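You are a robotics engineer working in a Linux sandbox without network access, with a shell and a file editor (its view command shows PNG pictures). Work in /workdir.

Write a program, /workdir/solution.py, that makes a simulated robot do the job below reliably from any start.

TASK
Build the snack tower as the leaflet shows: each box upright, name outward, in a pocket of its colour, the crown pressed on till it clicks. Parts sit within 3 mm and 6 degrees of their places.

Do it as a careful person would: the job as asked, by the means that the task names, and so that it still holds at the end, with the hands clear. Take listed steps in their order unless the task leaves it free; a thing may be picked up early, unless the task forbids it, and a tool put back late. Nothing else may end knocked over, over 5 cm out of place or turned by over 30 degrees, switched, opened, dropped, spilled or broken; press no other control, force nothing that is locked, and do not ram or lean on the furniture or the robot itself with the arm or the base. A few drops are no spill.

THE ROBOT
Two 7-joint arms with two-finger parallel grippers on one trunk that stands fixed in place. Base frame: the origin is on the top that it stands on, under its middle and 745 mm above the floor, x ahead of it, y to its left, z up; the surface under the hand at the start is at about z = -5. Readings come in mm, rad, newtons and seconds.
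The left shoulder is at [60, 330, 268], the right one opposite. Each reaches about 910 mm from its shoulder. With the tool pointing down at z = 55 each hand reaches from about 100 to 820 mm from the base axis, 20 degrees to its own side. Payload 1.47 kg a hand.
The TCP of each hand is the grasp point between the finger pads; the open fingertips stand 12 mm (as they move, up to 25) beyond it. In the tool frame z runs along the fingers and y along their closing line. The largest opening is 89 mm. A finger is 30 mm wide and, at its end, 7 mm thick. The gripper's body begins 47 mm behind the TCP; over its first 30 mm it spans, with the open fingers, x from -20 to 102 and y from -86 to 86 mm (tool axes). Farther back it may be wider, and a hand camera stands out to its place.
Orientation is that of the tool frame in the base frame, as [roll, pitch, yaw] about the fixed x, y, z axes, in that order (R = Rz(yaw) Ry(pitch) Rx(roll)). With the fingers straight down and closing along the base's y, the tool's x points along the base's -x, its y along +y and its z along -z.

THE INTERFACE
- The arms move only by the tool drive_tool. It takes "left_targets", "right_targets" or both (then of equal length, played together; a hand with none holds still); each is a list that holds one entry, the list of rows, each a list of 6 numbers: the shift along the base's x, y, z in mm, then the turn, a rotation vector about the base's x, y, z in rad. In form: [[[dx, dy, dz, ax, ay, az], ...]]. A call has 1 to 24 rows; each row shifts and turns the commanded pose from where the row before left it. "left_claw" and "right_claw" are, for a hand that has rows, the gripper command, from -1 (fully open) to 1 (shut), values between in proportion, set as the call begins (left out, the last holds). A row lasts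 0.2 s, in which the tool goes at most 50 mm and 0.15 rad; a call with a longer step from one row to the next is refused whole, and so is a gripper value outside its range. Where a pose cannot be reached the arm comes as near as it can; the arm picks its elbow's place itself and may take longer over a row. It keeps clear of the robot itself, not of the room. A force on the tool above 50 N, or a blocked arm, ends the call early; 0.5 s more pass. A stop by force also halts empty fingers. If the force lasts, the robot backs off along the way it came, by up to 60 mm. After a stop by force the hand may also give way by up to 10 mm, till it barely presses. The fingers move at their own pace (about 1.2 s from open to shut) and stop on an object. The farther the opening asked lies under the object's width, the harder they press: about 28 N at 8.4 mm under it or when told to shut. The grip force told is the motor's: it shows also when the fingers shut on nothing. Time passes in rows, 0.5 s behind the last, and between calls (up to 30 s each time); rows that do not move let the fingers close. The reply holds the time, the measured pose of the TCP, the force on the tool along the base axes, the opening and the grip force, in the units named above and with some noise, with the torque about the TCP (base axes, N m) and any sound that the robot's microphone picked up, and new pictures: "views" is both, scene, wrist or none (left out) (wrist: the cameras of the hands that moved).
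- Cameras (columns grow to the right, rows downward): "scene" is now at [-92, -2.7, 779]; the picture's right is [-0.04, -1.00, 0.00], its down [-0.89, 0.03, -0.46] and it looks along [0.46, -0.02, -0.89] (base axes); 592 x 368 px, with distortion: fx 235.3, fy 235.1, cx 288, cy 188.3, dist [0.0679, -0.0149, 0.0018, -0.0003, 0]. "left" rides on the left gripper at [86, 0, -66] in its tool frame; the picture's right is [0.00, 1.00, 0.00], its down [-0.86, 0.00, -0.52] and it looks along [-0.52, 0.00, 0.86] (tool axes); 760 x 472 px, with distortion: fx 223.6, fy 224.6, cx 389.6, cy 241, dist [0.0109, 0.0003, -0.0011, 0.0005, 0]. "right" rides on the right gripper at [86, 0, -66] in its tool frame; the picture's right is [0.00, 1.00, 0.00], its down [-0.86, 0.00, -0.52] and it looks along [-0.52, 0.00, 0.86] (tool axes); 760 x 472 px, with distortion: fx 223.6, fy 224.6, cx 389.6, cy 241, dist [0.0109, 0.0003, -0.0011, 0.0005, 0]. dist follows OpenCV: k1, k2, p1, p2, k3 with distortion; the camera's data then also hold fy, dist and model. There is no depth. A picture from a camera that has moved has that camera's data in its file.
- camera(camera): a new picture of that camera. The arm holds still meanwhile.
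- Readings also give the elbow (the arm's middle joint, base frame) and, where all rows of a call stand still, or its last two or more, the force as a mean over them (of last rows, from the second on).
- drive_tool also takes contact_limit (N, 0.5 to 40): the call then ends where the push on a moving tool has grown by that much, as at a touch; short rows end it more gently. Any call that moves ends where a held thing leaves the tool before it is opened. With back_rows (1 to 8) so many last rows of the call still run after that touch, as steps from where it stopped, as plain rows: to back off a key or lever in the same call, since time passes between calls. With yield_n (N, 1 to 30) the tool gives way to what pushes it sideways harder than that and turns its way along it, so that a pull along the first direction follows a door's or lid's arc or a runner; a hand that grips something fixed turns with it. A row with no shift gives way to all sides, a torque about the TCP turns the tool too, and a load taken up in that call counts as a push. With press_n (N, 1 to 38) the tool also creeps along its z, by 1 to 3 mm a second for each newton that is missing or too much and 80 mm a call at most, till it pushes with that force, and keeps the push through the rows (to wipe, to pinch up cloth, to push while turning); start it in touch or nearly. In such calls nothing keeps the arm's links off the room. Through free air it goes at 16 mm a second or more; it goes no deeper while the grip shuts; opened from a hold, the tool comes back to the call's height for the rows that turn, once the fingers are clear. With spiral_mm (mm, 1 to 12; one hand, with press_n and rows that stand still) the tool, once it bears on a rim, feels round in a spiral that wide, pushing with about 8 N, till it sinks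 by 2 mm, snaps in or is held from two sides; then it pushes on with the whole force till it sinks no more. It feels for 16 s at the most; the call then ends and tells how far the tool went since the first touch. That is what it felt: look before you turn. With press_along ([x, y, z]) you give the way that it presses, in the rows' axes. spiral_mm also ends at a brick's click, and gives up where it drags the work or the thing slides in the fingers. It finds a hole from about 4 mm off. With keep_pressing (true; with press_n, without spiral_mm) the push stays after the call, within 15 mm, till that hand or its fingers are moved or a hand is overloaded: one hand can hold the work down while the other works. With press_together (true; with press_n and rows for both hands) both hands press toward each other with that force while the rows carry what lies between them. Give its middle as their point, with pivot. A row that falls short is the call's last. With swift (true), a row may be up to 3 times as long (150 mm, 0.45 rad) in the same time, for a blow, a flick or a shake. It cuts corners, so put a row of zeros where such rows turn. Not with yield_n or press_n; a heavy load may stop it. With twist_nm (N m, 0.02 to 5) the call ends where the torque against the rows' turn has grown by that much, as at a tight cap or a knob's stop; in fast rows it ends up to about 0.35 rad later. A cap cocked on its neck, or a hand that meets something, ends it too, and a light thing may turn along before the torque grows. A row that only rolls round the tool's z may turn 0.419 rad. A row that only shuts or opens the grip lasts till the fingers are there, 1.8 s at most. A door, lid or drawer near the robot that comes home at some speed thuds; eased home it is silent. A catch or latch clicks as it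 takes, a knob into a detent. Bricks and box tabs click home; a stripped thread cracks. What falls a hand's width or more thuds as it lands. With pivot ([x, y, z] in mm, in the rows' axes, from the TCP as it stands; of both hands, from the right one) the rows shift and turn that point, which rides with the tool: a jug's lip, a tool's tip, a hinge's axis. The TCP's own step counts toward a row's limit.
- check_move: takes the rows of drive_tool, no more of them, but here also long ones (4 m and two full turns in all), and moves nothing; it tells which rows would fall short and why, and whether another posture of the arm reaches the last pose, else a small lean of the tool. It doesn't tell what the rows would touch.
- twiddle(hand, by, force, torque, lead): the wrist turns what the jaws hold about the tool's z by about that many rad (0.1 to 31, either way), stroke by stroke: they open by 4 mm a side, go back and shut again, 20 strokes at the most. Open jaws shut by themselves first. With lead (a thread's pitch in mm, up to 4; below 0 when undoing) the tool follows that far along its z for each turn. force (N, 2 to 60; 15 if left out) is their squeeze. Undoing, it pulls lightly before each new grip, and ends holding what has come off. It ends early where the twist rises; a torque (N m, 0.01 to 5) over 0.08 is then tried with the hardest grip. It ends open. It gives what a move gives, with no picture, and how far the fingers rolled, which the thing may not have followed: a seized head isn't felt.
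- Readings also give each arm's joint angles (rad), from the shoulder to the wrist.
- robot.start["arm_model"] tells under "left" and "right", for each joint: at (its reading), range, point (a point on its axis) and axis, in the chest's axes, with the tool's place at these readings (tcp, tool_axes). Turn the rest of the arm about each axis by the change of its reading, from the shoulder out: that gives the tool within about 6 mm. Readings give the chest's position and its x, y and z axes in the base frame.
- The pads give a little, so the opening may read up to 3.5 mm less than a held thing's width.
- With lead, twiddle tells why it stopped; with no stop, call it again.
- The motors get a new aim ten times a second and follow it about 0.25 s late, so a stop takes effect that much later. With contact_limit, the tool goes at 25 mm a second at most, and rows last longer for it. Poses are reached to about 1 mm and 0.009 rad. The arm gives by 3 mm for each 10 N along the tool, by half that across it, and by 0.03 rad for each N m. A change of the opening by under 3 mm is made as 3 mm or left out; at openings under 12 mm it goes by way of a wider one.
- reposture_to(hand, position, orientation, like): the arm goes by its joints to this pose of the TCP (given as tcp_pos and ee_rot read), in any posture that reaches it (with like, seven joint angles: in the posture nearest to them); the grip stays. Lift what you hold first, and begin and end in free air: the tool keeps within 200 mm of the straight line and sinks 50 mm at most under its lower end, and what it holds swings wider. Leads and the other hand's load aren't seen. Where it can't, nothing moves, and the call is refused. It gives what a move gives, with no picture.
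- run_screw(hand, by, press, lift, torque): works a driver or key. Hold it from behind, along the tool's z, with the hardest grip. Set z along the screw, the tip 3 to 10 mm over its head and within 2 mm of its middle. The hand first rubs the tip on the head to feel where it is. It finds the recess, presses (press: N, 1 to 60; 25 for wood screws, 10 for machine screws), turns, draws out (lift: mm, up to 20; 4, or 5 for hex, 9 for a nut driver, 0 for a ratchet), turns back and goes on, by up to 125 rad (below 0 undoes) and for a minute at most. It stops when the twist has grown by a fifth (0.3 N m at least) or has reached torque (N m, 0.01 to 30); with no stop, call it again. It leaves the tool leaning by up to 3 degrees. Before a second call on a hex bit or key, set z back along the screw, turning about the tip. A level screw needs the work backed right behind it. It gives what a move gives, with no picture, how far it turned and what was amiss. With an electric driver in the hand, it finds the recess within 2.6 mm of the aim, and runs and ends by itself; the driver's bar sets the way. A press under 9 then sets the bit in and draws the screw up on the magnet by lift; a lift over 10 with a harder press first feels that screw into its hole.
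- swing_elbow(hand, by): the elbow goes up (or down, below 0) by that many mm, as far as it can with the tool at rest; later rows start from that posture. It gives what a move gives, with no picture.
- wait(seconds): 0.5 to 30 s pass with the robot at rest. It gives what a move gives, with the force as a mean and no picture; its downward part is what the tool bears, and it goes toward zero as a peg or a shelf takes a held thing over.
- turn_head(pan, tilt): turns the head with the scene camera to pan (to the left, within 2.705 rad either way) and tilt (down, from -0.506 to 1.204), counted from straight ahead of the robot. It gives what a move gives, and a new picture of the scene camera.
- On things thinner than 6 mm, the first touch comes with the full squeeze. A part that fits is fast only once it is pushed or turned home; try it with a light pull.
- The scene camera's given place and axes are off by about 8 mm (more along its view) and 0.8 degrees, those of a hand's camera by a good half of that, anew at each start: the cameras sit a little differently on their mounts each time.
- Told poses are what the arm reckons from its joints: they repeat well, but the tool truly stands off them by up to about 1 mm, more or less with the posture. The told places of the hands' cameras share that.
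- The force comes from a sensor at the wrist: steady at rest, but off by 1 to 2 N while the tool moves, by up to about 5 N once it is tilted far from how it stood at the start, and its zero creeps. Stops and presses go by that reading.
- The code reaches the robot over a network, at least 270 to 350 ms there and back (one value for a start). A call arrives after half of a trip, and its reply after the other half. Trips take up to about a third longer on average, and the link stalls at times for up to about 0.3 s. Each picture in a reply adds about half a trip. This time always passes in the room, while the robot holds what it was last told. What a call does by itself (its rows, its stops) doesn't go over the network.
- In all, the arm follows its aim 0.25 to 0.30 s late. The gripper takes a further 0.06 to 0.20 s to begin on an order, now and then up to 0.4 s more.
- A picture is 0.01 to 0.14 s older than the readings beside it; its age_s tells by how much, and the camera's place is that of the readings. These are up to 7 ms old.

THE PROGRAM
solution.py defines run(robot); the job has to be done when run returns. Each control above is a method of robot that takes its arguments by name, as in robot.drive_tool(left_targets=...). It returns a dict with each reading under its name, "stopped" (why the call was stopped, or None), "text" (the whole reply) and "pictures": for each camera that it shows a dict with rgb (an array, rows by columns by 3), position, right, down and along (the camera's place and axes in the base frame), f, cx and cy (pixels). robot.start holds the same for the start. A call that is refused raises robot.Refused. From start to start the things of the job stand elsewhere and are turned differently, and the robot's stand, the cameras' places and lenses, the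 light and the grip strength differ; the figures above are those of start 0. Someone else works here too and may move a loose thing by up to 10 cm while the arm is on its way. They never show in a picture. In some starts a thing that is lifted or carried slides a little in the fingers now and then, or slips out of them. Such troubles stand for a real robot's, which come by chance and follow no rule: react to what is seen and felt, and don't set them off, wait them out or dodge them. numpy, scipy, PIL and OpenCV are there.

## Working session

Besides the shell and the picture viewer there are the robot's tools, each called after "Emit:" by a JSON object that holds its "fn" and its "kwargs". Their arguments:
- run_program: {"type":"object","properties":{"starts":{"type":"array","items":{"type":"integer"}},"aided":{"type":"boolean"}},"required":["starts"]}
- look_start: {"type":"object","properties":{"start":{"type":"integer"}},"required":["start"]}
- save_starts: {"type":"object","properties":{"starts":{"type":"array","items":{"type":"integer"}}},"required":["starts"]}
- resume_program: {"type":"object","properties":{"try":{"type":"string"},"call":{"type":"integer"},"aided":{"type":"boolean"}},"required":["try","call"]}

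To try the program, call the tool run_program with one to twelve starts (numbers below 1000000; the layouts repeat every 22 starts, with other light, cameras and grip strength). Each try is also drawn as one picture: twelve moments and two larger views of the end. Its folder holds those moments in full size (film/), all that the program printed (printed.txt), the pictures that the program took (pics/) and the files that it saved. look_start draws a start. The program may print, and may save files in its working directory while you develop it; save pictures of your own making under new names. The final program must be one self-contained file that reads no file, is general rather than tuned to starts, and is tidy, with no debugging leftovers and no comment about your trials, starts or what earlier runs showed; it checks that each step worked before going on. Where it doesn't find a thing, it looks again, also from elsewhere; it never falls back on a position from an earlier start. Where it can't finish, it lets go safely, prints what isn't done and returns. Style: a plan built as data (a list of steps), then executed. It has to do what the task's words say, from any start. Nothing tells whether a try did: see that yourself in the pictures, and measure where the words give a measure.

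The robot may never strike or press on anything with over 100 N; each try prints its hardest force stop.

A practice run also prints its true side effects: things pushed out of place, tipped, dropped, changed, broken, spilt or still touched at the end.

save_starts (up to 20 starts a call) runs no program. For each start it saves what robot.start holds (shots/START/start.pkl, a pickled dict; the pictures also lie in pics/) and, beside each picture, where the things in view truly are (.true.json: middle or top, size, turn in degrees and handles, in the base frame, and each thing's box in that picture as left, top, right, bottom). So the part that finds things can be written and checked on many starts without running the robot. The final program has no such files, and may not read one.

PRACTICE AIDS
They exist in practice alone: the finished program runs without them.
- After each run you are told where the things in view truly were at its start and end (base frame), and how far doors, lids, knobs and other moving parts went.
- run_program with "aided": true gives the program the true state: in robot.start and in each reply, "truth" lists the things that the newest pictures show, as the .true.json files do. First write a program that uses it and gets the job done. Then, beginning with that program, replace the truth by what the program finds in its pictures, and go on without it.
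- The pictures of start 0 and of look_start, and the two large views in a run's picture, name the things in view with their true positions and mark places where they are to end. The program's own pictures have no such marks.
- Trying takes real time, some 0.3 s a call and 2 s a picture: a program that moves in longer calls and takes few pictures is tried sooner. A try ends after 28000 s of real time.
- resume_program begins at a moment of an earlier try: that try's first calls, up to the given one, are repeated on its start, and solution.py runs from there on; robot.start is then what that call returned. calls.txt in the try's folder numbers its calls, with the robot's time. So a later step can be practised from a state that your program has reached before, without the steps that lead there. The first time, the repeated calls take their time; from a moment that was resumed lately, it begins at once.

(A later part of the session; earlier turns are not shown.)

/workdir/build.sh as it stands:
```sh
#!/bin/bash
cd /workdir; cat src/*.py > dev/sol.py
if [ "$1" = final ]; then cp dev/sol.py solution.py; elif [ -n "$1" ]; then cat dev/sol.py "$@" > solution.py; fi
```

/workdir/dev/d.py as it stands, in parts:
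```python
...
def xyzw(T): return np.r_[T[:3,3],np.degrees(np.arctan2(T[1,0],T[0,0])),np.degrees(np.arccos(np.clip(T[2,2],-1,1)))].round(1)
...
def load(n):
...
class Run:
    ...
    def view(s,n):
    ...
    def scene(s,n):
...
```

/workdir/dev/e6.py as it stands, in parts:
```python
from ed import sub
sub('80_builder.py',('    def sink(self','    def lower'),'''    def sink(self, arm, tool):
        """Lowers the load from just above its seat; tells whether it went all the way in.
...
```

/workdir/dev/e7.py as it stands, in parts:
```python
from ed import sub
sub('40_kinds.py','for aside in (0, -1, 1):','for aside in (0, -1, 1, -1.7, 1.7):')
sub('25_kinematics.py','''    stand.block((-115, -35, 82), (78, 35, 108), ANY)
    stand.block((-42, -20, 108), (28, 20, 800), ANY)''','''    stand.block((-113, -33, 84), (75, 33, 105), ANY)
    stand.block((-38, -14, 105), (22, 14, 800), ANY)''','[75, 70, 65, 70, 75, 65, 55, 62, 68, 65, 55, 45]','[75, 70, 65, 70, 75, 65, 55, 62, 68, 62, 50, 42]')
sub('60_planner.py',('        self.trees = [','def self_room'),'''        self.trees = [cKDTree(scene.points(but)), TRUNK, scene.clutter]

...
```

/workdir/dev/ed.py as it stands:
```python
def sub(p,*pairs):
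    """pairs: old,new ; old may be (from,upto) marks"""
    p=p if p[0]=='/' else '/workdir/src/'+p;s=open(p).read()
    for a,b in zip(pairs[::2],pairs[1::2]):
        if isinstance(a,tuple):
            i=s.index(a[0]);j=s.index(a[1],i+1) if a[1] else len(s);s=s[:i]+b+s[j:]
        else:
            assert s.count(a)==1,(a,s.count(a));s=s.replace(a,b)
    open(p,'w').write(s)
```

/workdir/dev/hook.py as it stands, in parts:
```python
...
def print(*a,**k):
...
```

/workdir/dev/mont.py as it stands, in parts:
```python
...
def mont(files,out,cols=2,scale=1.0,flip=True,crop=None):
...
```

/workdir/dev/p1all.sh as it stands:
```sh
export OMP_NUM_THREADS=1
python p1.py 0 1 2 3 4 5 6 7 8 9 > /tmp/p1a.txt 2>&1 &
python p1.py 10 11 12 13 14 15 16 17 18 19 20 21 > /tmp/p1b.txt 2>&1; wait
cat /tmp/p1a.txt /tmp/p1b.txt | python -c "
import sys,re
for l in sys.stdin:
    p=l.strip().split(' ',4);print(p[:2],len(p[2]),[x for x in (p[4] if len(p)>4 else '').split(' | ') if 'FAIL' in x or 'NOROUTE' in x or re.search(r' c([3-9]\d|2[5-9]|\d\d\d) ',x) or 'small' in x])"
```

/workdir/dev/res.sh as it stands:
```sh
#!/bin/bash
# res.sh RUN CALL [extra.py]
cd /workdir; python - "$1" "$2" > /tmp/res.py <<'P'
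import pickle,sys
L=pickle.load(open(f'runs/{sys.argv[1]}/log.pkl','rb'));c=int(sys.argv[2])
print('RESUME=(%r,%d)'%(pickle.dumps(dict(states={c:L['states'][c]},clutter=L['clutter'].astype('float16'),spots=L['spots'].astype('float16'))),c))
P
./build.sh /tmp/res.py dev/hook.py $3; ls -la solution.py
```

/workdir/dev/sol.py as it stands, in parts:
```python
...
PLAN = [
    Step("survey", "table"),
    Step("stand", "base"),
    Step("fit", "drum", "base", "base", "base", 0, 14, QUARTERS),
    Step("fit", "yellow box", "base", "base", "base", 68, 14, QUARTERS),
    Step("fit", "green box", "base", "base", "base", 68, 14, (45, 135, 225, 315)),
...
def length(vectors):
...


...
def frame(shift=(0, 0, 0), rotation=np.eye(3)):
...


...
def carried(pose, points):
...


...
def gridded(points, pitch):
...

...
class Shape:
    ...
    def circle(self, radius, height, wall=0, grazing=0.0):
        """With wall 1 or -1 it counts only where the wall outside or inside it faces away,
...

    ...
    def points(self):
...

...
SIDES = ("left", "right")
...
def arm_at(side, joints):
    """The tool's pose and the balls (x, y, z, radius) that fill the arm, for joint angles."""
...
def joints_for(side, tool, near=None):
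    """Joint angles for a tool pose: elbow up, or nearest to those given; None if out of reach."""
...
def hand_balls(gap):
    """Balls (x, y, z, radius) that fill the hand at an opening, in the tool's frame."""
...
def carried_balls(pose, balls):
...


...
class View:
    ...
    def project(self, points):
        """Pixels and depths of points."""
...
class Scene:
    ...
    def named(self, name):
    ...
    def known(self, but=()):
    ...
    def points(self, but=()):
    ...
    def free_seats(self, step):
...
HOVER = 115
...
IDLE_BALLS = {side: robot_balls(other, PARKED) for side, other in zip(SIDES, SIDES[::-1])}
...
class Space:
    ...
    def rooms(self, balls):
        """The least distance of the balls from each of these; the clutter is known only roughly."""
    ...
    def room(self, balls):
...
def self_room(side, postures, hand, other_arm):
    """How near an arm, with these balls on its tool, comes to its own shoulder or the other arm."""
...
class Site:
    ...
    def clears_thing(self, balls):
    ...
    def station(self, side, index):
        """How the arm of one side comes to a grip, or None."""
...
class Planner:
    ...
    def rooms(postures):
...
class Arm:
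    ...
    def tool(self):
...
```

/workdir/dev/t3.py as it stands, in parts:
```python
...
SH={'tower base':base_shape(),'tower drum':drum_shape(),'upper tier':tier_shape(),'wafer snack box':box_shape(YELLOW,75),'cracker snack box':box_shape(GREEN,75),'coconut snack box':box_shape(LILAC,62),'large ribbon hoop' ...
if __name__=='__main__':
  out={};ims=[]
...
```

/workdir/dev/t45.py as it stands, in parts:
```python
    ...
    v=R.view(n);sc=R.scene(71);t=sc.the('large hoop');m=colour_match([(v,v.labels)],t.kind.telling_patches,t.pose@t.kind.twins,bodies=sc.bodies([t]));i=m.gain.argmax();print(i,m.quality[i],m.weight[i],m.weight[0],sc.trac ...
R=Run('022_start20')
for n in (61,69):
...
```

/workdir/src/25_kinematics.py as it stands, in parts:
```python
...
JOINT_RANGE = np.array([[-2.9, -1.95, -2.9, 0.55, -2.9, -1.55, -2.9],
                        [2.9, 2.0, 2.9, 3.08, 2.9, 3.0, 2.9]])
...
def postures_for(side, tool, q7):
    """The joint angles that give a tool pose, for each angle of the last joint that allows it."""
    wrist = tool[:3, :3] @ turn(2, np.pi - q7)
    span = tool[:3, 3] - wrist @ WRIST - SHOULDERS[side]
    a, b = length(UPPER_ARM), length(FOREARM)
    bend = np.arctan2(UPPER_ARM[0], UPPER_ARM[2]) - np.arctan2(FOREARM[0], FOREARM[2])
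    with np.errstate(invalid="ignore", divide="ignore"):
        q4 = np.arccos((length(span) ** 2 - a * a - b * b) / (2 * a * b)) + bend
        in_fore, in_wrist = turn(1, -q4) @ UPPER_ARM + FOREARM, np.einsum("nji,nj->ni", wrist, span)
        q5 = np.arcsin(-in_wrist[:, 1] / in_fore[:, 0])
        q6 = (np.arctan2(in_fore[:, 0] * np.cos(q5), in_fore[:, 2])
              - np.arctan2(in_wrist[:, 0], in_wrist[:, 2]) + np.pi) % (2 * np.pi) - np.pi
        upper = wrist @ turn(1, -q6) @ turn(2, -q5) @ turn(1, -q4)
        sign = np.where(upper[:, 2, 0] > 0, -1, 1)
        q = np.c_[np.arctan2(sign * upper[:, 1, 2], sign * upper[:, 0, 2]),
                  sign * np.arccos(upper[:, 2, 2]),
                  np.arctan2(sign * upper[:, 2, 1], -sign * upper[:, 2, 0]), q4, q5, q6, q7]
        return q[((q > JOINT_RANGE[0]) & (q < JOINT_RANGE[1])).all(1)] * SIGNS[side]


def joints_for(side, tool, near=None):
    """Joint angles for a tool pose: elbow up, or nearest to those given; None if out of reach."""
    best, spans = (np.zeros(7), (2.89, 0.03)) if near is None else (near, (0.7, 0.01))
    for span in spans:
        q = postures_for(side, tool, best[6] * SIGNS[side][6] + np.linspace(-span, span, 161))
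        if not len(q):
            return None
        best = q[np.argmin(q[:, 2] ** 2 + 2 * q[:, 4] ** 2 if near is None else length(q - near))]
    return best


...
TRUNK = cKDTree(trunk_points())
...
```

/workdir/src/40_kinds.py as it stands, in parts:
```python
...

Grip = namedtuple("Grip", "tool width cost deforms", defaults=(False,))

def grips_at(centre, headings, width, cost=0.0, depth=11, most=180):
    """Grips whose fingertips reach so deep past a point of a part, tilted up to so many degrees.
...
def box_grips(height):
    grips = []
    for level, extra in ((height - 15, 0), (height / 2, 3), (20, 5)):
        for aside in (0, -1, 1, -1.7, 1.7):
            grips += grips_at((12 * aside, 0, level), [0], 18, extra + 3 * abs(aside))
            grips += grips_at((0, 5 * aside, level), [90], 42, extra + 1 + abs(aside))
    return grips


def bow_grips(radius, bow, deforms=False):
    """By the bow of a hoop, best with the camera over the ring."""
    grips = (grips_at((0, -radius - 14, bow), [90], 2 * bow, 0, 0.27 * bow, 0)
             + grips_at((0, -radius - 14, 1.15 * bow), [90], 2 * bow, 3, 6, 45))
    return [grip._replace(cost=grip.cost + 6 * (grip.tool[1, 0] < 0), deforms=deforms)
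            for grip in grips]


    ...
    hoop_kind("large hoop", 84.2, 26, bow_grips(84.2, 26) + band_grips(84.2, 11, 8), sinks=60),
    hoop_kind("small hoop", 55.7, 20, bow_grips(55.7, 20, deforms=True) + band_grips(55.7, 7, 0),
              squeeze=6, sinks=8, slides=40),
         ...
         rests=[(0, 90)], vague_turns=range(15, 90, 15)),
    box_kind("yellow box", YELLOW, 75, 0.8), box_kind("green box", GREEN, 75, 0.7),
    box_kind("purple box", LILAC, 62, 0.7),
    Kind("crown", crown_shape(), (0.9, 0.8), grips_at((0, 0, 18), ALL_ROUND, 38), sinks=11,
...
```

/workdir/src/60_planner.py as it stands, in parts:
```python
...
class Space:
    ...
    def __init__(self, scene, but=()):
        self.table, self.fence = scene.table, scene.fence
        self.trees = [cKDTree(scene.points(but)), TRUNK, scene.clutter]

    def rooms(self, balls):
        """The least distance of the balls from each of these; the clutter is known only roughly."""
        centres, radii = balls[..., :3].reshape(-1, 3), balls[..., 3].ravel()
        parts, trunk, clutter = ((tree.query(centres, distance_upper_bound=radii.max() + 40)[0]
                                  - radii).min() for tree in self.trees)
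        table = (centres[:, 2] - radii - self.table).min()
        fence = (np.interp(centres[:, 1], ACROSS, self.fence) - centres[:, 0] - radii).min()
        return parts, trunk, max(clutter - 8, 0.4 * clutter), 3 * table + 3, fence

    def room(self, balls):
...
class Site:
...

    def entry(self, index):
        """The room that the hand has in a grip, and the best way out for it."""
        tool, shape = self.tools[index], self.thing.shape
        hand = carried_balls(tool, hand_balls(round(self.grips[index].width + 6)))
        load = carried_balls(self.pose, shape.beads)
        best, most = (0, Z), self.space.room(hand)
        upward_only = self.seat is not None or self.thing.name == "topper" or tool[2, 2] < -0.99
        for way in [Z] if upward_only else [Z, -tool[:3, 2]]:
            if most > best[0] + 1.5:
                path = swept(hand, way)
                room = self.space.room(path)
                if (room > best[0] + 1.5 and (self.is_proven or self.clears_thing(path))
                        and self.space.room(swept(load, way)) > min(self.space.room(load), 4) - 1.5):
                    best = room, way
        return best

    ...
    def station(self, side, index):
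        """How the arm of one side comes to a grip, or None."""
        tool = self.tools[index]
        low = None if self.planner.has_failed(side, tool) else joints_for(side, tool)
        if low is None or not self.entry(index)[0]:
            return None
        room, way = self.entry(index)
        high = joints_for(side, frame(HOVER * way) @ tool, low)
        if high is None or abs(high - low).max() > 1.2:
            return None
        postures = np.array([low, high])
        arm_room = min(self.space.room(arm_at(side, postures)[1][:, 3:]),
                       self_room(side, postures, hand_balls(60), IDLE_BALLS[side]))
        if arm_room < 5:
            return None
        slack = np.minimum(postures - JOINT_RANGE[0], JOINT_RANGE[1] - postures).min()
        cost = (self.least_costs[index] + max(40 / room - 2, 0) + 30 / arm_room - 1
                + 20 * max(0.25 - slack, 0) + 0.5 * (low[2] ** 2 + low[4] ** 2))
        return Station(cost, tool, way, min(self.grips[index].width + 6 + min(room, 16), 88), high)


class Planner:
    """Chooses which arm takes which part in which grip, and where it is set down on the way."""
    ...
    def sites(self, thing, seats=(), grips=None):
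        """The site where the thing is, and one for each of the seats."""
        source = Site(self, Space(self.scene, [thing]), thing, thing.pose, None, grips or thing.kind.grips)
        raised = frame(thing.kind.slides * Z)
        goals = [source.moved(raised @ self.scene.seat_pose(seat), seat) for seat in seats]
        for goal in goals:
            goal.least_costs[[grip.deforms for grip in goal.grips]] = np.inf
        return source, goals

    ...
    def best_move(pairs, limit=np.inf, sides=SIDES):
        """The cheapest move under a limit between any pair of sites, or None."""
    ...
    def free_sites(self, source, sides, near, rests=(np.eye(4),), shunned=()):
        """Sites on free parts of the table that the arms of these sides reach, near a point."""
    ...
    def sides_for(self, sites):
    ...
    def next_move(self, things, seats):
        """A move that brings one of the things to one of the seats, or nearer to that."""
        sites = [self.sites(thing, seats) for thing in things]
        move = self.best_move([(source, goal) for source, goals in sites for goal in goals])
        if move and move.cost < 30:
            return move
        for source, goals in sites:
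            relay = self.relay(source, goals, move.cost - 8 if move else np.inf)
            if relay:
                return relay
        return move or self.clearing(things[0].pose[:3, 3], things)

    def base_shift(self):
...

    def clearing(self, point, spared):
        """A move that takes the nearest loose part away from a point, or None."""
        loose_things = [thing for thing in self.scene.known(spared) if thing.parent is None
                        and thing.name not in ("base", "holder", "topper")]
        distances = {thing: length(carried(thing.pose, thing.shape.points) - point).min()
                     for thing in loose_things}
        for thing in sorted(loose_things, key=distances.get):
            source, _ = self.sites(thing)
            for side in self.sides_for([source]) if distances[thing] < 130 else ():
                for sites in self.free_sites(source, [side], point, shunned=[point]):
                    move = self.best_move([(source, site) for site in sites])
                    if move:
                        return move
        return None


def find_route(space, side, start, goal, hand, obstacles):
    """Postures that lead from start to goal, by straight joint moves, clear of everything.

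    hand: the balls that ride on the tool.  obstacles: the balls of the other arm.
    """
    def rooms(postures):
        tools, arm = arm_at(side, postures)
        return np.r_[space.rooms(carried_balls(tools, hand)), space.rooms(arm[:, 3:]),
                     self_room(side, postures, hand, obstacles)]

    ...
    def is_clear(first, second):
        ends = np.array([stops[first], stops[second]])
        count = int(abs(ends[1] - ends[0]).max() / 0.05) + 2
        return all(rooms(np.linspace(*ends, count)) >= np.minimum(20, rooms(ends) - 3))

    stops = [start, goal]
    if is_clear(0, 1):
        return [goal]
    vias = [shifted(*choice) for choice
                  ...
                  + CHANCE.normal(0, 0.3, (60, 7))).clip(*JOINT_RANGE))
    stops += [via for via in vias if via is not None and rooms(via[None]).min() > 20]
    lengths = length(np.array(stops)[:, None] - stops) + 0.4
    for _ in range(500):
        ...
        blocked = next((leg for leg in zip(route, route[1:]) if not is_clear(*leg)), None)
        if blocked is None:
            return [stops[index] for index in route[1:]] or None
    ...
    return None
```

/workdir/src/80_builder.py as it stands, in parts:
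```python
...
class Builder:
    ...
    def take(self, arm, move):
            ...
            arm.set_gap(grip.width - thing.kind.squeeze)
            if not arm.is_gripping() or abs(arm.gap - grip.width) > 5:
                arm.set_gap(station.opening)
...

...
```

View /tmp/a.png

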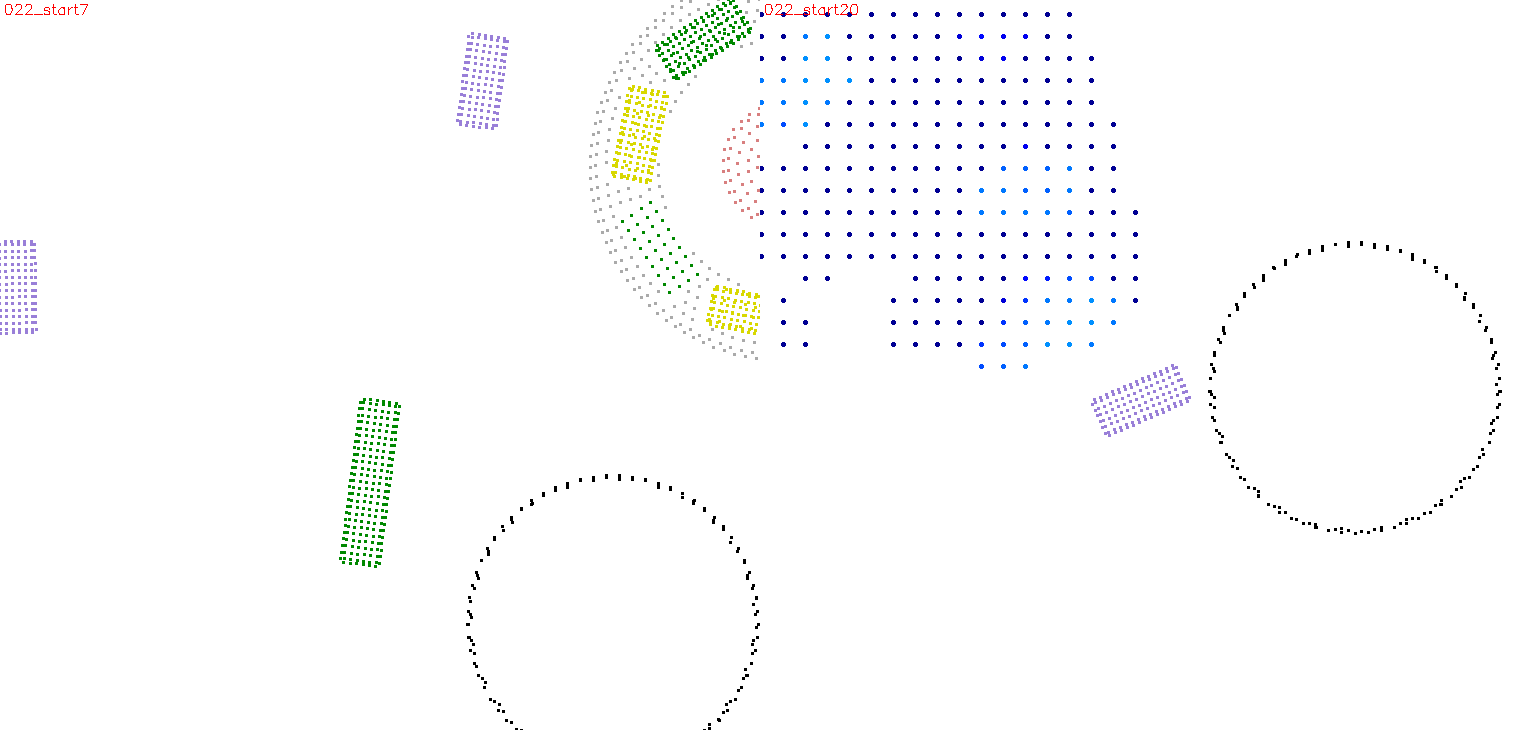

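```bash
cd /workdir/dev && cat > e1.py <<'E'
from ed import sub
sub('40_kinds.py','Grip = namedtuple("Grip", "tool width cost deforms", defaults=(False,))',
'''# slack: the further opening that a grip needs.  A rough grip turns or dents the part, so it
# serves to move it on the table but not to seat it.
Grip = namedtuple("Grip", "tool width cost slack is_rough", defaults=(0, False))''',
'deforms=False','is_rough=False','deforms=deforms','is_rough=is_rough','deforms=True','is_rough=True',
'''extra + 1 + abs(aside))
    return grips
''','''extra + 1 + abs(aside))
    return grips + [grip._replace(slack=0.5 * abs(skew), is_rough=True)
                    for end, skew in product((-15, 15), (-35, -20, 20, 35))
                    for grip in grips_at((end, 0, height - 15), [skew], 18, 4 + 0.3 * abs(skew))]
''')
sub('60_planner.py','grip.deforms','grip.is_rough',
'''        hand = carried_balls(tool, hand_balls(round(self.grips[index].width + 6)))''','''        hand = carried_balls(tool, hand_balls(round(self.least_opening(index))))''',
'''min(self.grips[index].width + 6 + min(room, 16), 88)''','''min(self.least_opening(index) + min(room, 16), 88)''',
'''    def entry(self, index):''','''    def least_opening(self, index):
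        return self.grips[index].width + self.grips[index].slack + 6

    def entry(self, index):''',
'''        return move or self.clearing(things[0].pose[:3, 3], things)
''','''        for source, goals in sites:
            if not move and self.sides_for(goals):
                move = self.removal(source, source.pose[:3, 3])
        return move or self.clearing(things[0].pose[:3, 3], things)
''',
('    def clearing(','def find_route'),'''    def removal(self, source, point):
        """A move that lays a thing down on a free spot away from a point, or None."""
        for side in self.sides_for([source]):
            for sites in self.free_sites(source, [side], point, source.thing.kind.rests, [point]):
                move = self.best_move([(source, site) for site in sites])
                if move:
                    return move
        return None

    def clearing(self, point, spared):
        """A move that takes the nearest loose part away from a point, or None."""
        distances = {thing: length(carried(thing.pose, thing.shape.points) - point).min()
                     for thing in self.scene.known(spared)
                     if thing.parent is None and thing.name not in ("base", "holder", "topper")}
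        moves = (self.removal(self.sites(thing)[0], point)
                 for thing in sorted(distances, key=distances.get) if distances[thing] < 130)
        return next(filter(None, moves), None)


''')
E
python e1.py; cd ..; ./build.sh; cd dev; cat > t47.py <<'E'
from d import *
def desc(m):
    if m is None:return None
    ln=lambda s:round(np.degrees(np.arccos(-s.tool[2,2].clip(-1,1))));i=[g is m.grip for g in m.source.grips].index(True)
    return '%s %s%s c%.0f w%d g%d slack %d lean %d/%d room %.0f/%.0f'%(m.source.thing.name[:7],m.side[0],'' if m.goal.seat else ' RELAY',m.cost,m.grip.width,m.grip.cost,m.grip.slack,ln(m.pick),ln(m.place),m.source.entry(i)[0],m.goal.entry(i)[0])
if __name__=='__main__':
  for sc,nm in ((Run('022_start7').scene(88),'green box'),(Run('022_start20').scene(128),'purple box')):
    st=[s for s in PLAN if s.part==nm][0];pl=Planner(sc)
    for k in range(4):
        th=[t for t in sc.named(nm) if t.seat is None];t0=time.time()
        m=pl.next_move(th[:1],sc.free_seats(st));print(desc(m),m and xyzw(m.goal.pose),m and m.pick.tool[:3,2:].T,round(time.time()-t0))
        if m is None or m.goal.seat:break
        sc.move(m.source.thing,m.goal.pose)
E
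OMP_NUM_THREADS=1 python t47.py; grep -E "MOVE|!!" ../runs/022_start20/trace.txt | sed -n '/purple/,$p' | cut -c1-140 | head -20
```

```text
green b r RELAY c30 w18 g14 slack 17 lean 45/60 room 22/15 [ 224.  -178.    -6.5   90.     0. ] [[   0.43   -0.56   -0.71]
 [  94.17 -208.69   39.58]] 13
green b l c4 w18 g0 slack 0 lean 15/15 room 30/9 [ 229.6 -351.4    7.1 -146.7    0. ] [[   0.      0.26   -0.97]
 [ 224.   -181.76   67.59]] 0
None None None 1
MOVE call 426 t954 purple box right 0 c1 w42 g1 lean 0/0 [155.4 186.7  -6.8] [248.3  62.6  91.1]
MOVE call 452 t1010 purple box left 180 c2 w42 g1 lean 0/0 [431.5  62.1  -7. ] [321.9  78.   92.2]
MOVE call 479 t1062 purple box right 90 c6 w42 g2 lean 0/0 [ 40.2 187.7  -6.7] [291.7  34.4  90.5]
!! fit purple box: no hand can get at the part
!! fit purple box: no hand can get at the part
!! fit purple box: no hand can get at the part
!! fit purple box: no hand can get at the part
!! fit purple box: no hand can get at the part
!! fit purple box: no hand can get at the part
!! fit purple box: no hand can get at the part
!! fit purple box: no hand can get at the part
!! fit purple box: no hand can get at the part
!! fit purple box: no hand can get at the part
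!! fit purple box: no hand can get at the part
!! fit purple box: no hand can get at the part
!! Not done: fit purple box, inspect tier, fit small hoop, centre small hoop, fit crown, press crown, fit topper, inspect crown
!! END real 1328 cpu 103 sim 1316 calls 576 pics 156
```

```bash
cd /workdir/dev && cat > t48.py <<'E'
from t47 import *
R=Run('022_start20');sc=R.scene(128);pl=Planner(sc);t=[t for t in sc.named('purple box') if t.seat is None][0]
src,_=pl.sites(t);rows=[]
for i in np.where(np.isfinite(src.least_costs))[0]:
    g=src.grips[i];T=src.tools[i];h=carried_balls(T,hand_balls(round(src.least_opening(i))));r=src.space.rooms(h)
    if min(r[0],r[1],r[3])<2 or not src.clears_thing(h):continue
    for s in SIDES:
        q=joints_for(s,T)
        if q is None:continue
        sr=self_room(s,q[None],hand_balls(60),IDLE_BALLS[s]);ar=src.space.room(arm_at(s,q)[1][3:])
        if min(sr,ar)>0:
            e=src.entry(i);hi=joints_for(s,frame(HOVER*e[1])@T,q)
            rows.append((min(r[2],sr,ar),s[0],g.width,g.slack,g.cost,T[:3,2].round(2),T[:3,0].round(1),np.round(r[1:3]),round(sr),round(ar),round(e[0]),hi is not None and round(abs(hi-q).max(),1),src.station(s,i) is not None))
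for r in sorted(rows,key=lambda r:-r[0])[:14]:print(*r[1:])
print([(x['name'],x['centre'],x['size'],x['tilt']) for x in R.V[0]['truth'] if x['name'] not in NM][:3])
ims=[]
for n in (0,6):
    v=R.view(n);im=v.rgb[:,:,::-1].copy();C=sc.clutter.data;C=C[length(C[:,:2]-(55,480))<220];top=C[C[:,2]>60]
    for p in v.project(top)[0]:cv2.circle(im,(int(p[0]),int(p[1])),0,(255,0,0))
    ims.append(im)
print(C[:,2].max())
mont(ims,'/tmp/a.png',2)
E
OMP_NUM_THREADS=1 python t48.py
```

```text
l 18 17.5 14.5 [ 0.82 -0.51 -0.26] [ 0.2 -0.1  1. ] [18.  3.] 72 30 3 5.3 False
l 18 17.5 14.5 [ 0.74 -0.45 -0.5 ] [ 0.4 -0.3  0.9] [16.  3.] 28 30 3 4.0 False
l 18 10.0 10.0 [ 0.66 -0.7  -0.26] [ 0.2 -0.2  1. ] [23.  3.] 82 30 3 5.3 False
l 18 10.0 10.0 [ 0.6  -0.63 -0.5 ] [ 0.3 -0.4  0.9] [21.  2.] 31 30 2 3.8 False
l 18 10.0 10.0 [ 0.49 -0.51 -0.71] [-0.5  0.5 -0.7] [20.  1.] 102 30 0 0.5 False
l 18 10.0 10.0 [ 0.49 -0.51 -0.71] [ 0.5 -0.5  0.7] [20.  1.] 90 30 0 0.5 False
l 18 0 5.1 [ 0.38 -0.89 -0.26] [ 0.1 -0.2  1. ] [34. -0.] 96 30 0 0.5 False
l 18 0 5.1 [ 0.34 -0.79 -0.5 ] [ 0.2 -0.5  0.9] [32. -1.] 51 30 0 1.9 False
l 18 0 3 [ 0.38 -0.89 -0.26] [ 0.1 -0.2  1. ] [26. -2.] 89 30 0 False False
l 18 0 10.1 [ 0.34 -0.79 -0.5 ] [ 0.2 -0.5  0.9] [33. -2.] 77 30 0 2.1 False
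l 18 0 8.1 [ 0.34 -0.79 -0.5 ] [ 0.2 -0.5  0.9] [33. -2.] 66 30 0 2.0 False
l 18 0 3 [ 0.34 -0.79 -0.5 ] [ 0.2 -0.5  0.9] [24. -2.] 44 30 0 1.9 False
l 18 10.0 10.0 [ 0.06 -0.96 -0.26] [ 0.  -0.3  1. ] [34. -2.] 152 4 0 0.5 False
l 18 10.0 10.0 [ 0.34 -0.36 -0.87] [-0.6  0.6 -0.5] [20. -2.] 79 18 0 0.5 False
[]
150.0
```

View /tmp/a.png

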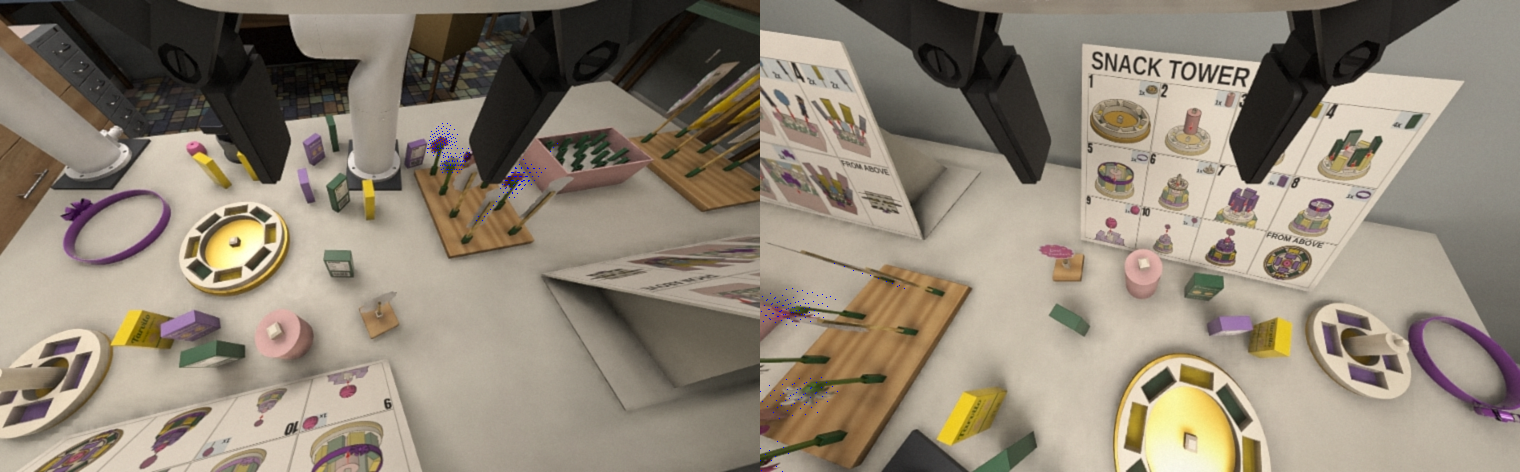

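```bash
cd /workdir/dev && cat > t48.py <<'E'
from t47 import *
st=pickle.load(open('../shots/20/start.pkl','rb'));m=st['arm_model']['left'];print([j['range'] for j in m['joints']] if 'joints' in m else m)
R=Run('022_start20');sc=R.scene(128);pl=Planner(sc);t=[t for t in sc.named('purple box') if t.seat is None][0]
src,_=pl.sites(t);rows=[]
for i in np.where(np.isfinite(src.least_costs))[0]:
    g=src.grips[i];T=src.tools[i];e=src.entry(i)
    if not e[0]:continue
    q=joints_for('left',T);print(g.slack,T[:3,2].round(2),T[:3,0].round(1),round(e[0],1),e[1].round(1),q,None if q is None else joints_for('left',frame(HOVER*e[1])@T,q))
E
OMP_NUM_THREADS=1 python t48.py
```

```text
{'at': [0.83113, -0.588, -0.4681, 2.26823, -0.25639, 1.41756, -2.67], 'range': [[-3.05433, 3.05433], [-2.02458, 2.05949], [-3.05433, 3.05433], [-0.05236, 3.15905], [-3.05433, 3.05433], [-1.65806, 3.10669], [-3.05433, 3.05433]], 'point': [[60.0, 330.0, 0.0], [60.0, 330.0, 0.0], [-49.5, 450.0, 243.8], [-5.8, 437.2, 269.8], [314.7, 295.1, 290.8], [314.7, 295.1, 290.8], [382.1, 260.5, 193.6]], 'axis': [[0.0, 0.0, -1.0], [0.7387, 0.674, 0.0], [0.3738, -0.4097, -0.8321], [0.4062, 0.8788, -0.2502], [-0.8792, 0.4505, 0.1551], [0.4561, 0.8899, 0.0003], [0.0021, -0.0014, 1.0]], 'slides': [False, False, False, False, False, False, False], 'tcp': [381.8, 260.8, 43.8], 'tool_axes': [[-1.0, 0.002, 0.0021], [0.002, 1.0, 0.0014], [-0.0021, 0.0014, -1.0]]}
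10.0 [ 0.66 -0.7  -0.26] [ 0.2 -0.2  1. ] 2.7 [0. 0. 1.] [-2.63  0.55  0.45  2.46  0.03  1.48 -2.9 ] [ 2.68  0.85  1.42  2.49 -0.16  1.82 -2.35]
10.0 [ 0.6  -0.63 -0.5 ] [ 0.3 -0.4  0.9] 2.4 [0. 0. 1.] [ 2.9   0.59  1.15  2.64 -0.25  1.34 -2.61] [-0.88 -0.49 -1.24  2.62 -0.04  1.7  -2.63]
17.5 [ 0.82 -0.51 -0.26] [ 0.2 -0.1  1. ] 3.2 [0. 0. 1.] [-2.83  0.52  0.45  2.51  0.1   1.43 -2.9 ] [ 2.44  0.78  1.45  2.56 -0.09  1.74 -2.37]
17.5 [ 0.74 -0.45 -0.5 ] [ 0.4 -0.3  0.9] 2.7 [0. 0. 1.] [ 2.9   0.36  1.02  2.7   0.01  1.26 -2.79] [-1.12 -0.57 -1.2   2.67 -0.01  1.66 -2.53]
```

```bash
cd /workdir/dev && cat > e1.py <<'E'
from ed import sub
sub('25_kinematics.py',('        sign = np.where(upper','        return q[(('),'''        q = np.concatenate([np.c_[np.arctan2(sign * upper[:, 1, 2], sign * upper[:, 0, 2]),
                                  sign * np.arccos(upper[:, 2, 2]),
                                  np.arctan2(sign * upper[:, 2, 1], -sign * upper[:, 2, 0]),
                                  q4, q5, q6, q7] for sign in (1, -1)])
''',
'''        best = q[np.argmin(q[:, 2] ** 2 + 2 * q[:, 4] ** 2 if near is None else length(q - near))]
''','''        best = q[np.argmin(strain(q) if near is None else length(q - near))]
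''',
'''def joints_for(''','''def strain(postures):
    """How awkward postures are: elbow or wrist turned aside, joints near their ends."""
    slack = np.minimum(postures - JOINT_RANGE[0], JOINT_RANGE[1] - postures).min(-1)
    return postures[..., 2] ** 2 + 2 * postures[..., 4] ** 2 + 20 * (0.25 - slack).clip(0)


def joints_for(''')
sub('60_planner.py',('        slack = np.minimum(postures','        return Station'),'''        cost = (self.least_costs[index] + max(40 / room - 2, 0) + 30 / arm_room - 1
                + 0.7 * strain(postures).max())
''',
'''        self.trees = [cKDTree(scene.points(but)), TRUNK, scene.clutter]
''','''        self.trees = [cKDTree(scene.points(but)), TRUNK, scene.clutter]

    @cached_property
    def canopy(self):
        """Points high over the clutter, where thin things may stand unseen."""
        return cKDTree(gridded(self.trees[2].data * (1, 1, 0), 20) + 250 * Z)

    def headroom(self, balls):
        balls = balls.reshape(-1, 4)
        return (self.canopy.query(np.maximum(balls[:, :3], (-np.inf, -np.inf, 250)))[0] - balls[:, 3]).min()
''',
'''        return np.r_[space.rooms(carried_balls(tools, hand)), space.rooms(arm[:, 3:]),
                     self_room(side, postures, hand, obstacles)]''','''        tips = carried_balls(tools, hand)
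        return np.r_[space.rooms(tips), space.headroom(tips[:, ::3]), space.rooms(arm[:, 3:]),
                     self_room(side, postures, hand, obstacles)]''')
sub('80_builder.py','abs(arm.gap - grip.width) > 5:','not -5 < arm.gap - grip.width < 5 + grip.slack:')
sub('40_kinds.py','(-35, -20, 20, 35)','(-45, -33, -20, 20, 33, 45)')
E
python e1.py; cd ..; ./build.sh; cd dev; OMP_NUM_THREADS=1 python t47.py; bash p1all.sh
```

```text
green b r RELAY c28 w18 g13 slack 16 lean 43/60 room 20/20 [ 224.  -178.    -6.5  -45.     0. ] [[   0.44   -0.53   -0.73]
 [  94.13 -209.05   39.83]] 13
green b l c4 w18 g0 slack 0 lean 15/15 room 30/9 [ 229.6 -351.4    7.1 -146.7    0. ] [[   0.18   -0.18   -0.97]
 [ 221.34 -175.34   67.59]] 0
purple  l RELAY c50 w18 g10 slack 10 lean 75/75 room 3/30 [212.  -94.   -6.9 135.    0. ] [[  0.66  -0.7   -0.26]
 [ 38.59 451.29  44.51]] 3
purple  l c5 w42 g2 slack 0 lean 0/0 room 24/9 [ 277.6  106.    91.1 -168.1    0. ] [[ -0.    -0.    -1.  ]
 [218.01 -87.99  53.38]] 1
['0', '14/0.7/7'] 18 []
['1', '19/0.5/6'] 18 []
['2', '12/0.7/8'] 18 []
['3', '59/0.2/11'] 20 []
['4', '37/1.1/9'] 19 ['NOROUTE purple  r RELAY c12 w42 g2 lean 45/45 room 15/27 0 [ 2.13 -0.46  0.    2.73 -0.1   1.66 -0.11] [ 1.11  0.17 -0.38  2.13 -0.51  1.45 -0.64] [  34.1 -236.1   -4.9   40.4    0. ]']
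['5', '16/0.5/5'] 18 []
['6', '38/0.3/5'] 19 []
['7', '39/2.7/9'] 19 ['yellow  r RELAY c32 w42 g5 lean 30/30 room 9/30']
['8', '24/0.8/9'] 19 []
['9', '67/0.5/16'] 20 []
['10', '20/0.6/12'] 18 []
['11', '10/0.7/15'] 18 []
['12', '37/1.2/16'] 19 []
['13', '15/0.4/14'] 19 []
['14', '15/0.7/8'] 18 []
['15', '9/0.4/9'] 18 []
['16', '16/0.6/9'] 19 []
['17', '12/0.4/6'] 18 []
['18', '14/0.3/10'] 19 []
['19', '11/0.4/9'] 18 []
['20', '24/2.8/16'] 19 ['purple  l RELAY c33 w18 g10 lean 45/45 room 2/30']
['21', '11/0.8/11'] 18 []
```

```bash
cd /workdir/dev && cat > e1.py <<'E'
from ed import sub
sub('60_planner.py','def find_route(space, side, start, goal, hand, obstacles):','def find_route(space, side, start, goal, hand, obstacles, margin=20):',
'np.minimum(20, rooms(ends) - 3)','np.minimum(margin, rooms(ends) - 3)','rooms(via[None]).min() > 20]','rooms(via[None]).min() > margin]',
('        if blocked is None:',''),'''        if len(route) == 1:
            break
        if blocked is None:
            return [stops[index] for index in route[1:]]
        lengths[blocked] = lengths[blocked[::-1]] = np.inf
    return find_route(space, side, start, goal, hand, obstacles, margin / 2) if margin > 5 else None
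''')
E
python e1.py; cd ..; ./build.sh; cd dev; OMP_NUM_THREADS=1 python p1.py 4 | cut -c1-300; sed -n '/def blank/,/^$/p' ../src/30_views.py; sed -n '/^def colour_guesses/,$p' ../src/37_colour.py | head -8; sed -n '/^def fit_edges/,/^def play_in/p' ../src/30_views.py;  sed -n '/^def topper_shape/,/^def [a-z_]*(/p;/^def holder_shape/,/return/p;/^def drum_shape/,/return/p;/^def tier_shape/,/return/p' ../src/20_shapes.py; ./res.sh 022_start20 479
```

```text
4 38/1.5/12 rlrrllrlrrrrrrrrrrr 12 purple  r RELAY c12 w42 g2 lean 45/45 room 15/27
    def blank(self, labels, shape, pose):
        """Marks as unseen the pixels whose colour the shape accounts for."""
        pixels, depth = self.project(carried(pose, shape.patches[:, :3]))
        inside = ((pixels > 0) & (pixels < self.size - 1)).all(1)
        for colour in set(shape.patches[inside, 6].astype(int)) - {PALE, LABEL, BARE, ANY}:
            own = inside & (shape.patches[:, 6] == colour)
            brush = min(int((shape.pitch / 2 + 2) * self.focal[0] / depth[own].mean()), 20) + 2
            dots = np.rint(pixels[own]).astype(int)
            low, high = np.maximum(dots.min(0) - brush, 0), dots.max(0) + brush + 1
            window = labels[low[1]:high[1], low[0]:high[0]]
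            cover = np.zeros_like(window)
            cover[tuple((dots - low).T[::-1])] = 1
            cover = cv2.dilate(cover, np.ones((2 * brush + 1,) * 2, np.uint8))
            window[(cover > 0) & (AGREEMENT[colour, window] > 0)] = UNSEEN

def colour_guesses(pictures, shape, rest, spots, count):
    """Likely poses of a shape that rests in a given way at one of the spots, turned anyhow."""
    patches = thinned(shape.patches[~np.isin(shape.patches[:, 6], (PALE, LABEL))], 400)
    turned = spin(CHANCE.uniform(0, 2 * np.pi, len(patches))) @ rest
    patches = np.c_[carried(turned, patches[:, None, :3])[:, 0],
                    rotated(turned, patches[:, None, 3:6])[:, 0], patches[:, 6]]
    patches = patches[patches[:, 5] > -0.1]
    lenient = np.where(AGREEMENT < -1, AGREEMENT, AGREEMENT.clip(0))
def fit_edges(views, shape, pose, freedom, bodies=()):
    """The pose that lays the shape's edges on those seen.

    The rows of freedom are the twists by which the pose may well be off.
    """
    freedom = freedom[length(freedom) > 0]
    corners = rotated(pose, shape.edges[::5, :3])[:, None]
    doubt = length(freedom[:, :3] + np.cross(freedom[:, 3:], corners)).max()
    total, support, count = np.zeros(len(freedom)), 0.0, 0
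    for reach, scales in ((2.5 * doubt, (1, 0.6, 0.3, 0.15)), (2, ())):
        now = nudged(pose, total @ freedom)
        searches = [EdgeSearch(view, shape, now, reach, list(bodies)) for view in views]
        searches = [search for search in searches if search.count]
        count = sum(search.count for search in searches)
        if count < 8:
            return Fit(pose, 0.0, count)
        slopes = [search.jacobian(now[:3, 3]) @ freedom.T for search in searches]
        best = 0 * total[None]
        for scale in scales:
            tries = np.r_[best, CHANCE.normal(CHANCE.choice(best, 700), scale)]
            votes = sum(search.votes(tries @ slope.T, np.clip(scale * search.half / 16, 0.7, 3))
                        for search, slope in zip(searches, slopes))
            best = tries[np.argsort(0.006 * (tries ** 2).sum(1) - votes / count)[:8]]
        step, matrix = best[0], np.concatenate(slopes)
        for blur in (1.5, 1.2, 1, 0.8, 0.8):
            places, weights = np.concatenate(
                [search.nearest(slope @ step, blur) for search, slope in zip(searches, slopes)], 1)
            weighted = matrix.T * weights
            step = np.linalg.solve(weighted @ matrix + np.eye(len(step)), weighted @ places - total)
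        total, support = total + step, weights.mean()
    return Fit(nudged(pose, total @ freedom), support, count)


def loose(sideways, turning, upward=0.0, leaning=0.0):
    """The freedom of a thing that stands: mm sideways and upward, degrees otherwise."""
    return np.diag([sideways, sideways, upward, leaning * DEG, leaning * DEG, turning * DEG])



def play_in_hand(tool, pose, swivel):
def drum_shape():
    shape = Shape()
    shape.lathe([(10, 0), (28, 0)], PINK)
    shape.rod(28, 0, 79, PINK)
    shape.lathe([(28, 79), (10, 79)], PINK)
    shape.block((-7, -7, 79), (7, 7, 92.3), ANY)
    shape.rectangle(92.3 * Z, 7 * X, 7 * Y, 2)
    shape.circle(28, 79)
    shape.circle(28, 0.5)
    return shape
def tier_shape():
    shape = Shape()
    shape.lathe([(12, 0), (61, 0), (61, 6)], GOLD)
    shape.lathe([(61, 6), (61, 18.4), (24.7, 18.4)], PALE)
    shape.lathe([(24, 6), (13, 6)], GOLD)
    shape.rod(12, 15, 72, ANY)
    shape.lathe([(12, 72), (4, 72), (4, 82)], ANY)
    add_pockets(shape, (LILAC,) * 4, 37, 6, 18.4)
    for radius, height in ((61, 18.4), (24.7, 18.4), (12, 72)):
        shape.circle(radius, height)
    shape.rounds.append((61, 0, 18.4, False))
    return shape
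def holder_shape():
    shape = Shape()
    shape.block((-25, -25, 0), (25, 25, 12), WOOD)
    shape.block((-4.5, -4.5, 12), (4.5, 4.5, 32), ANY, edged=False)
    shape.lathe([(52, 0), (44, 0)], BARE)
    return shape
def topper_shape():
    """A stick, its tip at the origin, with a sign of twelve lobes in front of it."""
    shape = Shape(pitch=3)
    shape.rod(2, 0, 75, ANY)
    for height in (0, 75):
        shape.circle(2, height)
    centre = 69.5 * Z - 2.5 * Y
    disc = lattice(np.arange(-26, 27, 4), [0], np.arange(-26, 27, 4))
    shape.add_patches(centre + disc[length(disc) < 24], -16 * Y, MAGENTA)
    shape.add_patches(centre + disc[length(disc) < 27], 16 * Y, PALE)
    for lobe in 2 * np.pi * spread(12, 1):
        axes = turn(1, lobe + np.array([-0.7, 0, 0.7]))
        for radius, facing in ((6.8, Y), (4.8, Y), (6.8, -Y)):
            points = centre + 20.7 * turn(1, lobe)[:, 0] + radius * axes[..., 0]
            shape.add_edges(points, axes[..., 2], averted=facing + 0.12 * Z)
    for wide, high in ((24, 11), (19, 19), (11, 24)):
        shape.blocks.append((centre - (wide, 0.8, high), centre + (wide, 0.8, high)))
    return shape


def tip_reach(gap):
-rw-r--r-- 1 agent agent 379672 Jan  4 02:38 solution.py
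```

Emit:
{"fn": "resume_program", "kwargs": {"try": "022_start20", "call": 479, "aided": true}}

```text
start 20: the program ran to its end; ended at 1461 s after 197 calls; force stops 0; side effects: none; picture: runs/024_start20/film.png
truly, at the start (base frame, mm): tower base middle [285.0, 70.0, 9.0], turned -78.0 degrees; tower drum middle [445.0, 207.0, 41.0], turned -144.0 degrees; upper tier middle [494.0, -120.0, 34.0], turned -78.0 degrees; wafer snack box middle [120.0, -22.0, 31.0], turned 59.0 degrees; cracker snack box middle [182.0, 259.0, 31.0], turned -35.0 degrees; wafer snack box middle [200.0, 319.0, 31.0], turned 9.0 degrees; cracker snack box middle [-10.0, 227.0, 31.0], turned -164.0 degrees; wafer snack box middle [439.0, 8.0, 31.0], turned -179.0 degrees; cracker snack box middle [469.0, 113.0, 31.0], turned -72.0 degrees; wafer snack box middle [91.0, 54.0, 31.0], turned 4.0 degrees; cracker snack box middle [337.0, 273.0, 31.0], turned -91.0 degrees; coconut snack box middle [41.0, 188.0, 24.0], turned 143.0 degrees; coconut snack box middle [156.0, 187.0, 24.0], turned 17.0 degrees; coconut snack box middle [432.0, 61.0, 24.0], turned 117.0 degrees; large ribbon hoop middle [236.0, -186.0, 12.0], turned -16.0 degrees; small ribbon hoop middle [538.0, -258.0, 8.0], turned -74.0 degrees
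truly, at the end (base frame, mm): tower base middle [285.0, 70.0, 9.0], turned -78.0 degrees; tower drum middle [286.0, 70.0, 55.0], turned -78.0 degrees; upper tier middle [286.0, 69.0, 127.0], turned 12.0 degrees; wafer snack box middle [300.0, 3.0, 45.0], turned 12.0 degrees; cracker snack box middle [322.0, 127.0, 45.0], turned 147.0 degrees; wafer snack box middle [272.0, 136.0, 45.0], turned -168.0 degrees; cracker snack box middle [229.0, 106.0, 45.0], turned -123.0 degrees; wafer snack box middle [219.0, 56.0, 45.0], turned -77.0 degrees; cracker snack box middle [343.0, 33.0, 45.0], turned 57.0 degrees; wafer snack box middle [351.0, 84.0, 45.0], turned 102.0 degrees; cracker snack box middle [249.0, 12.0, 45.0], turned -33.0 degrees; coconut snack box middle [279.0, 105.0, 122.0], turned -168.0 degrees; coconut snack box middle [294.0, 34.0, 122.0], turned 12.0 degrees; coconut snack box middle [251.0, 61.0, 122.0], turned -78.0 degrees; coconut snack box middle [322.0, 77.0, 122.0], turned 102.0 degrees; large ribbon hoop middle [279.0, 69.0, 42.0], turned -78.0 degrees
The tower is built.
END real 337 cpu 23 sim 1461 calls 675 pics 48
```

```bash
cd /workdir && awk '/RELAY/{f=1} f{print; n++} n>10{exit}' runs/024_start20/trace.txt | cut -c1-150;  awk '/STEP.*fit small/{f=1} /STEP.*fit crown/{exit} f&&/small|held/{print}' runs/024_start20/trace.txt | cut -c1-160; grep -E "call [0-9]+ (rep|dri)|REFUSED" runs/024_start20/trace.txt | cut -c1-100
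```

```text
MOVE call 503 t1112 purple box left RELAY c49 w18 g10 lean 75/75 [ 54.2 427.3  -6.3] [452.   2.  -7.]
   track purple box [5] OK m1.81 q1.23 s1.07 w1090 n95 [ 0.3 -0.2  1.  -1.2  0.   0.3]
   track purple box [6] OK m1.76 q1.19 s1.05 w2801 n125 [ 0.  -0.5  0.3 -0.  -0.   0. ]
   feel (5,) False [-0.2 -0.6  0.1  0.2  0.2  0. ] [-0.7 -2.7  0.1]
   held gap 17.5 F 15.7 [-0.3  0.  -0.3  0.   0.   0. ]
   REFUSED 516  was refused: it found no way there; nothing moved left [249. 335. 371.] [1.13, -0.2, -0.49, 2.14, -0.51, 2.42, 2.79] from [-0.66, 0.61
   track purple box [7] LOST m1.10 q1.10 s0.44 w3639 n24 [-2.4 -0.  -2.5 -0.  -3.1 -0. ]
   feel (5,) False [-0.3 -0.6 -1.2 -0.  -0.   0.3] [-0.8 -1.2  0.2]
   track purple box [8] OK m1.14 q0.99 s0.55 w3678 n24 [-2.4  0.  -4.6  0.  -4.6 -0. ]
   feel (2, 4) True [-0.  -0.3  6.5  0.1  0.1 -0.3] [-0.5 -1.4  1.2]
   track purple box [9] OK m1.87 q1.39 s1.09 w991 n68 [-1.4 -4.6  3.6 19.6 -0.  -3.6]
STEP call 556 t1229 fit small hoop
MOVE call 556 t1229 small hoop right 0 c9 w4 g0 lean 0/0 [ 544.6 -255.1   -7.9] [284.6  70.1 144.7]
   track small hoop [18] OK m1.62 q1.14 s0.94 w2310 n185 [-1.1 -0.7  0.1  0.   0.   1. ]
   track small hoop [19] OK m1.70 q1.06 s1.06 w4925 n156 [ 0.3 -0.2 -0.9 -0.   0.   2. ]
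   held gap 4.6 F 25.9 [-0.1  0.  -0.6  0.   0.   0. ]
   track small hoop [20] OK m1.73 q1.16 s1.03 w7021 n120 [-0.7 -0.1  0.7 -0.3  0.2  0.5]
   track small hoop [21] OK m1.71 q1.17 s1.01 w6669 n121 [ 0.6 -0.1 -0.4 -0.1  0.  -0.3]
   track small hoop [22] OK m1.66 q1.12 s0.98 w6875 n107 [-0.3 -0.1 -0.4 -0.1  0.2  0.2]
STEP call 579 t1276 centre small hoop
   track small hoop [24, 25, 26] OK m1.34 q0.76 s0.88 w3191 n350 [ -2.4   2.6  -0.6   0.4   0.2 -13. ] off [ 2.1  2.8  0.6 -0.4  0.1 13. ]
MOVE call 588 t1299 small hoop left 0 c4 w40 g0 lean 0/0 [287.5  68.5 105.4] [284.4  70.  104.8]
   held gap 39.1 F 17.6 [-0.5  0.  -0.3  0.   0.   0. ]
   track small hoop [30, 31, 32] OK m1.46 q0.88 s0.93 w3348 n361 [ 0.5 -0.6 -0.9 -0.3 -0.3  0. ] off [ 0.5  0.6  0.9 -0.3  0.2 -0. ]
   REFUSED 516  was refused: it found no way there; nothing moved left [249. 335. 371.] [1.13, -0.2,
   call 644 drive_tool None snap
```

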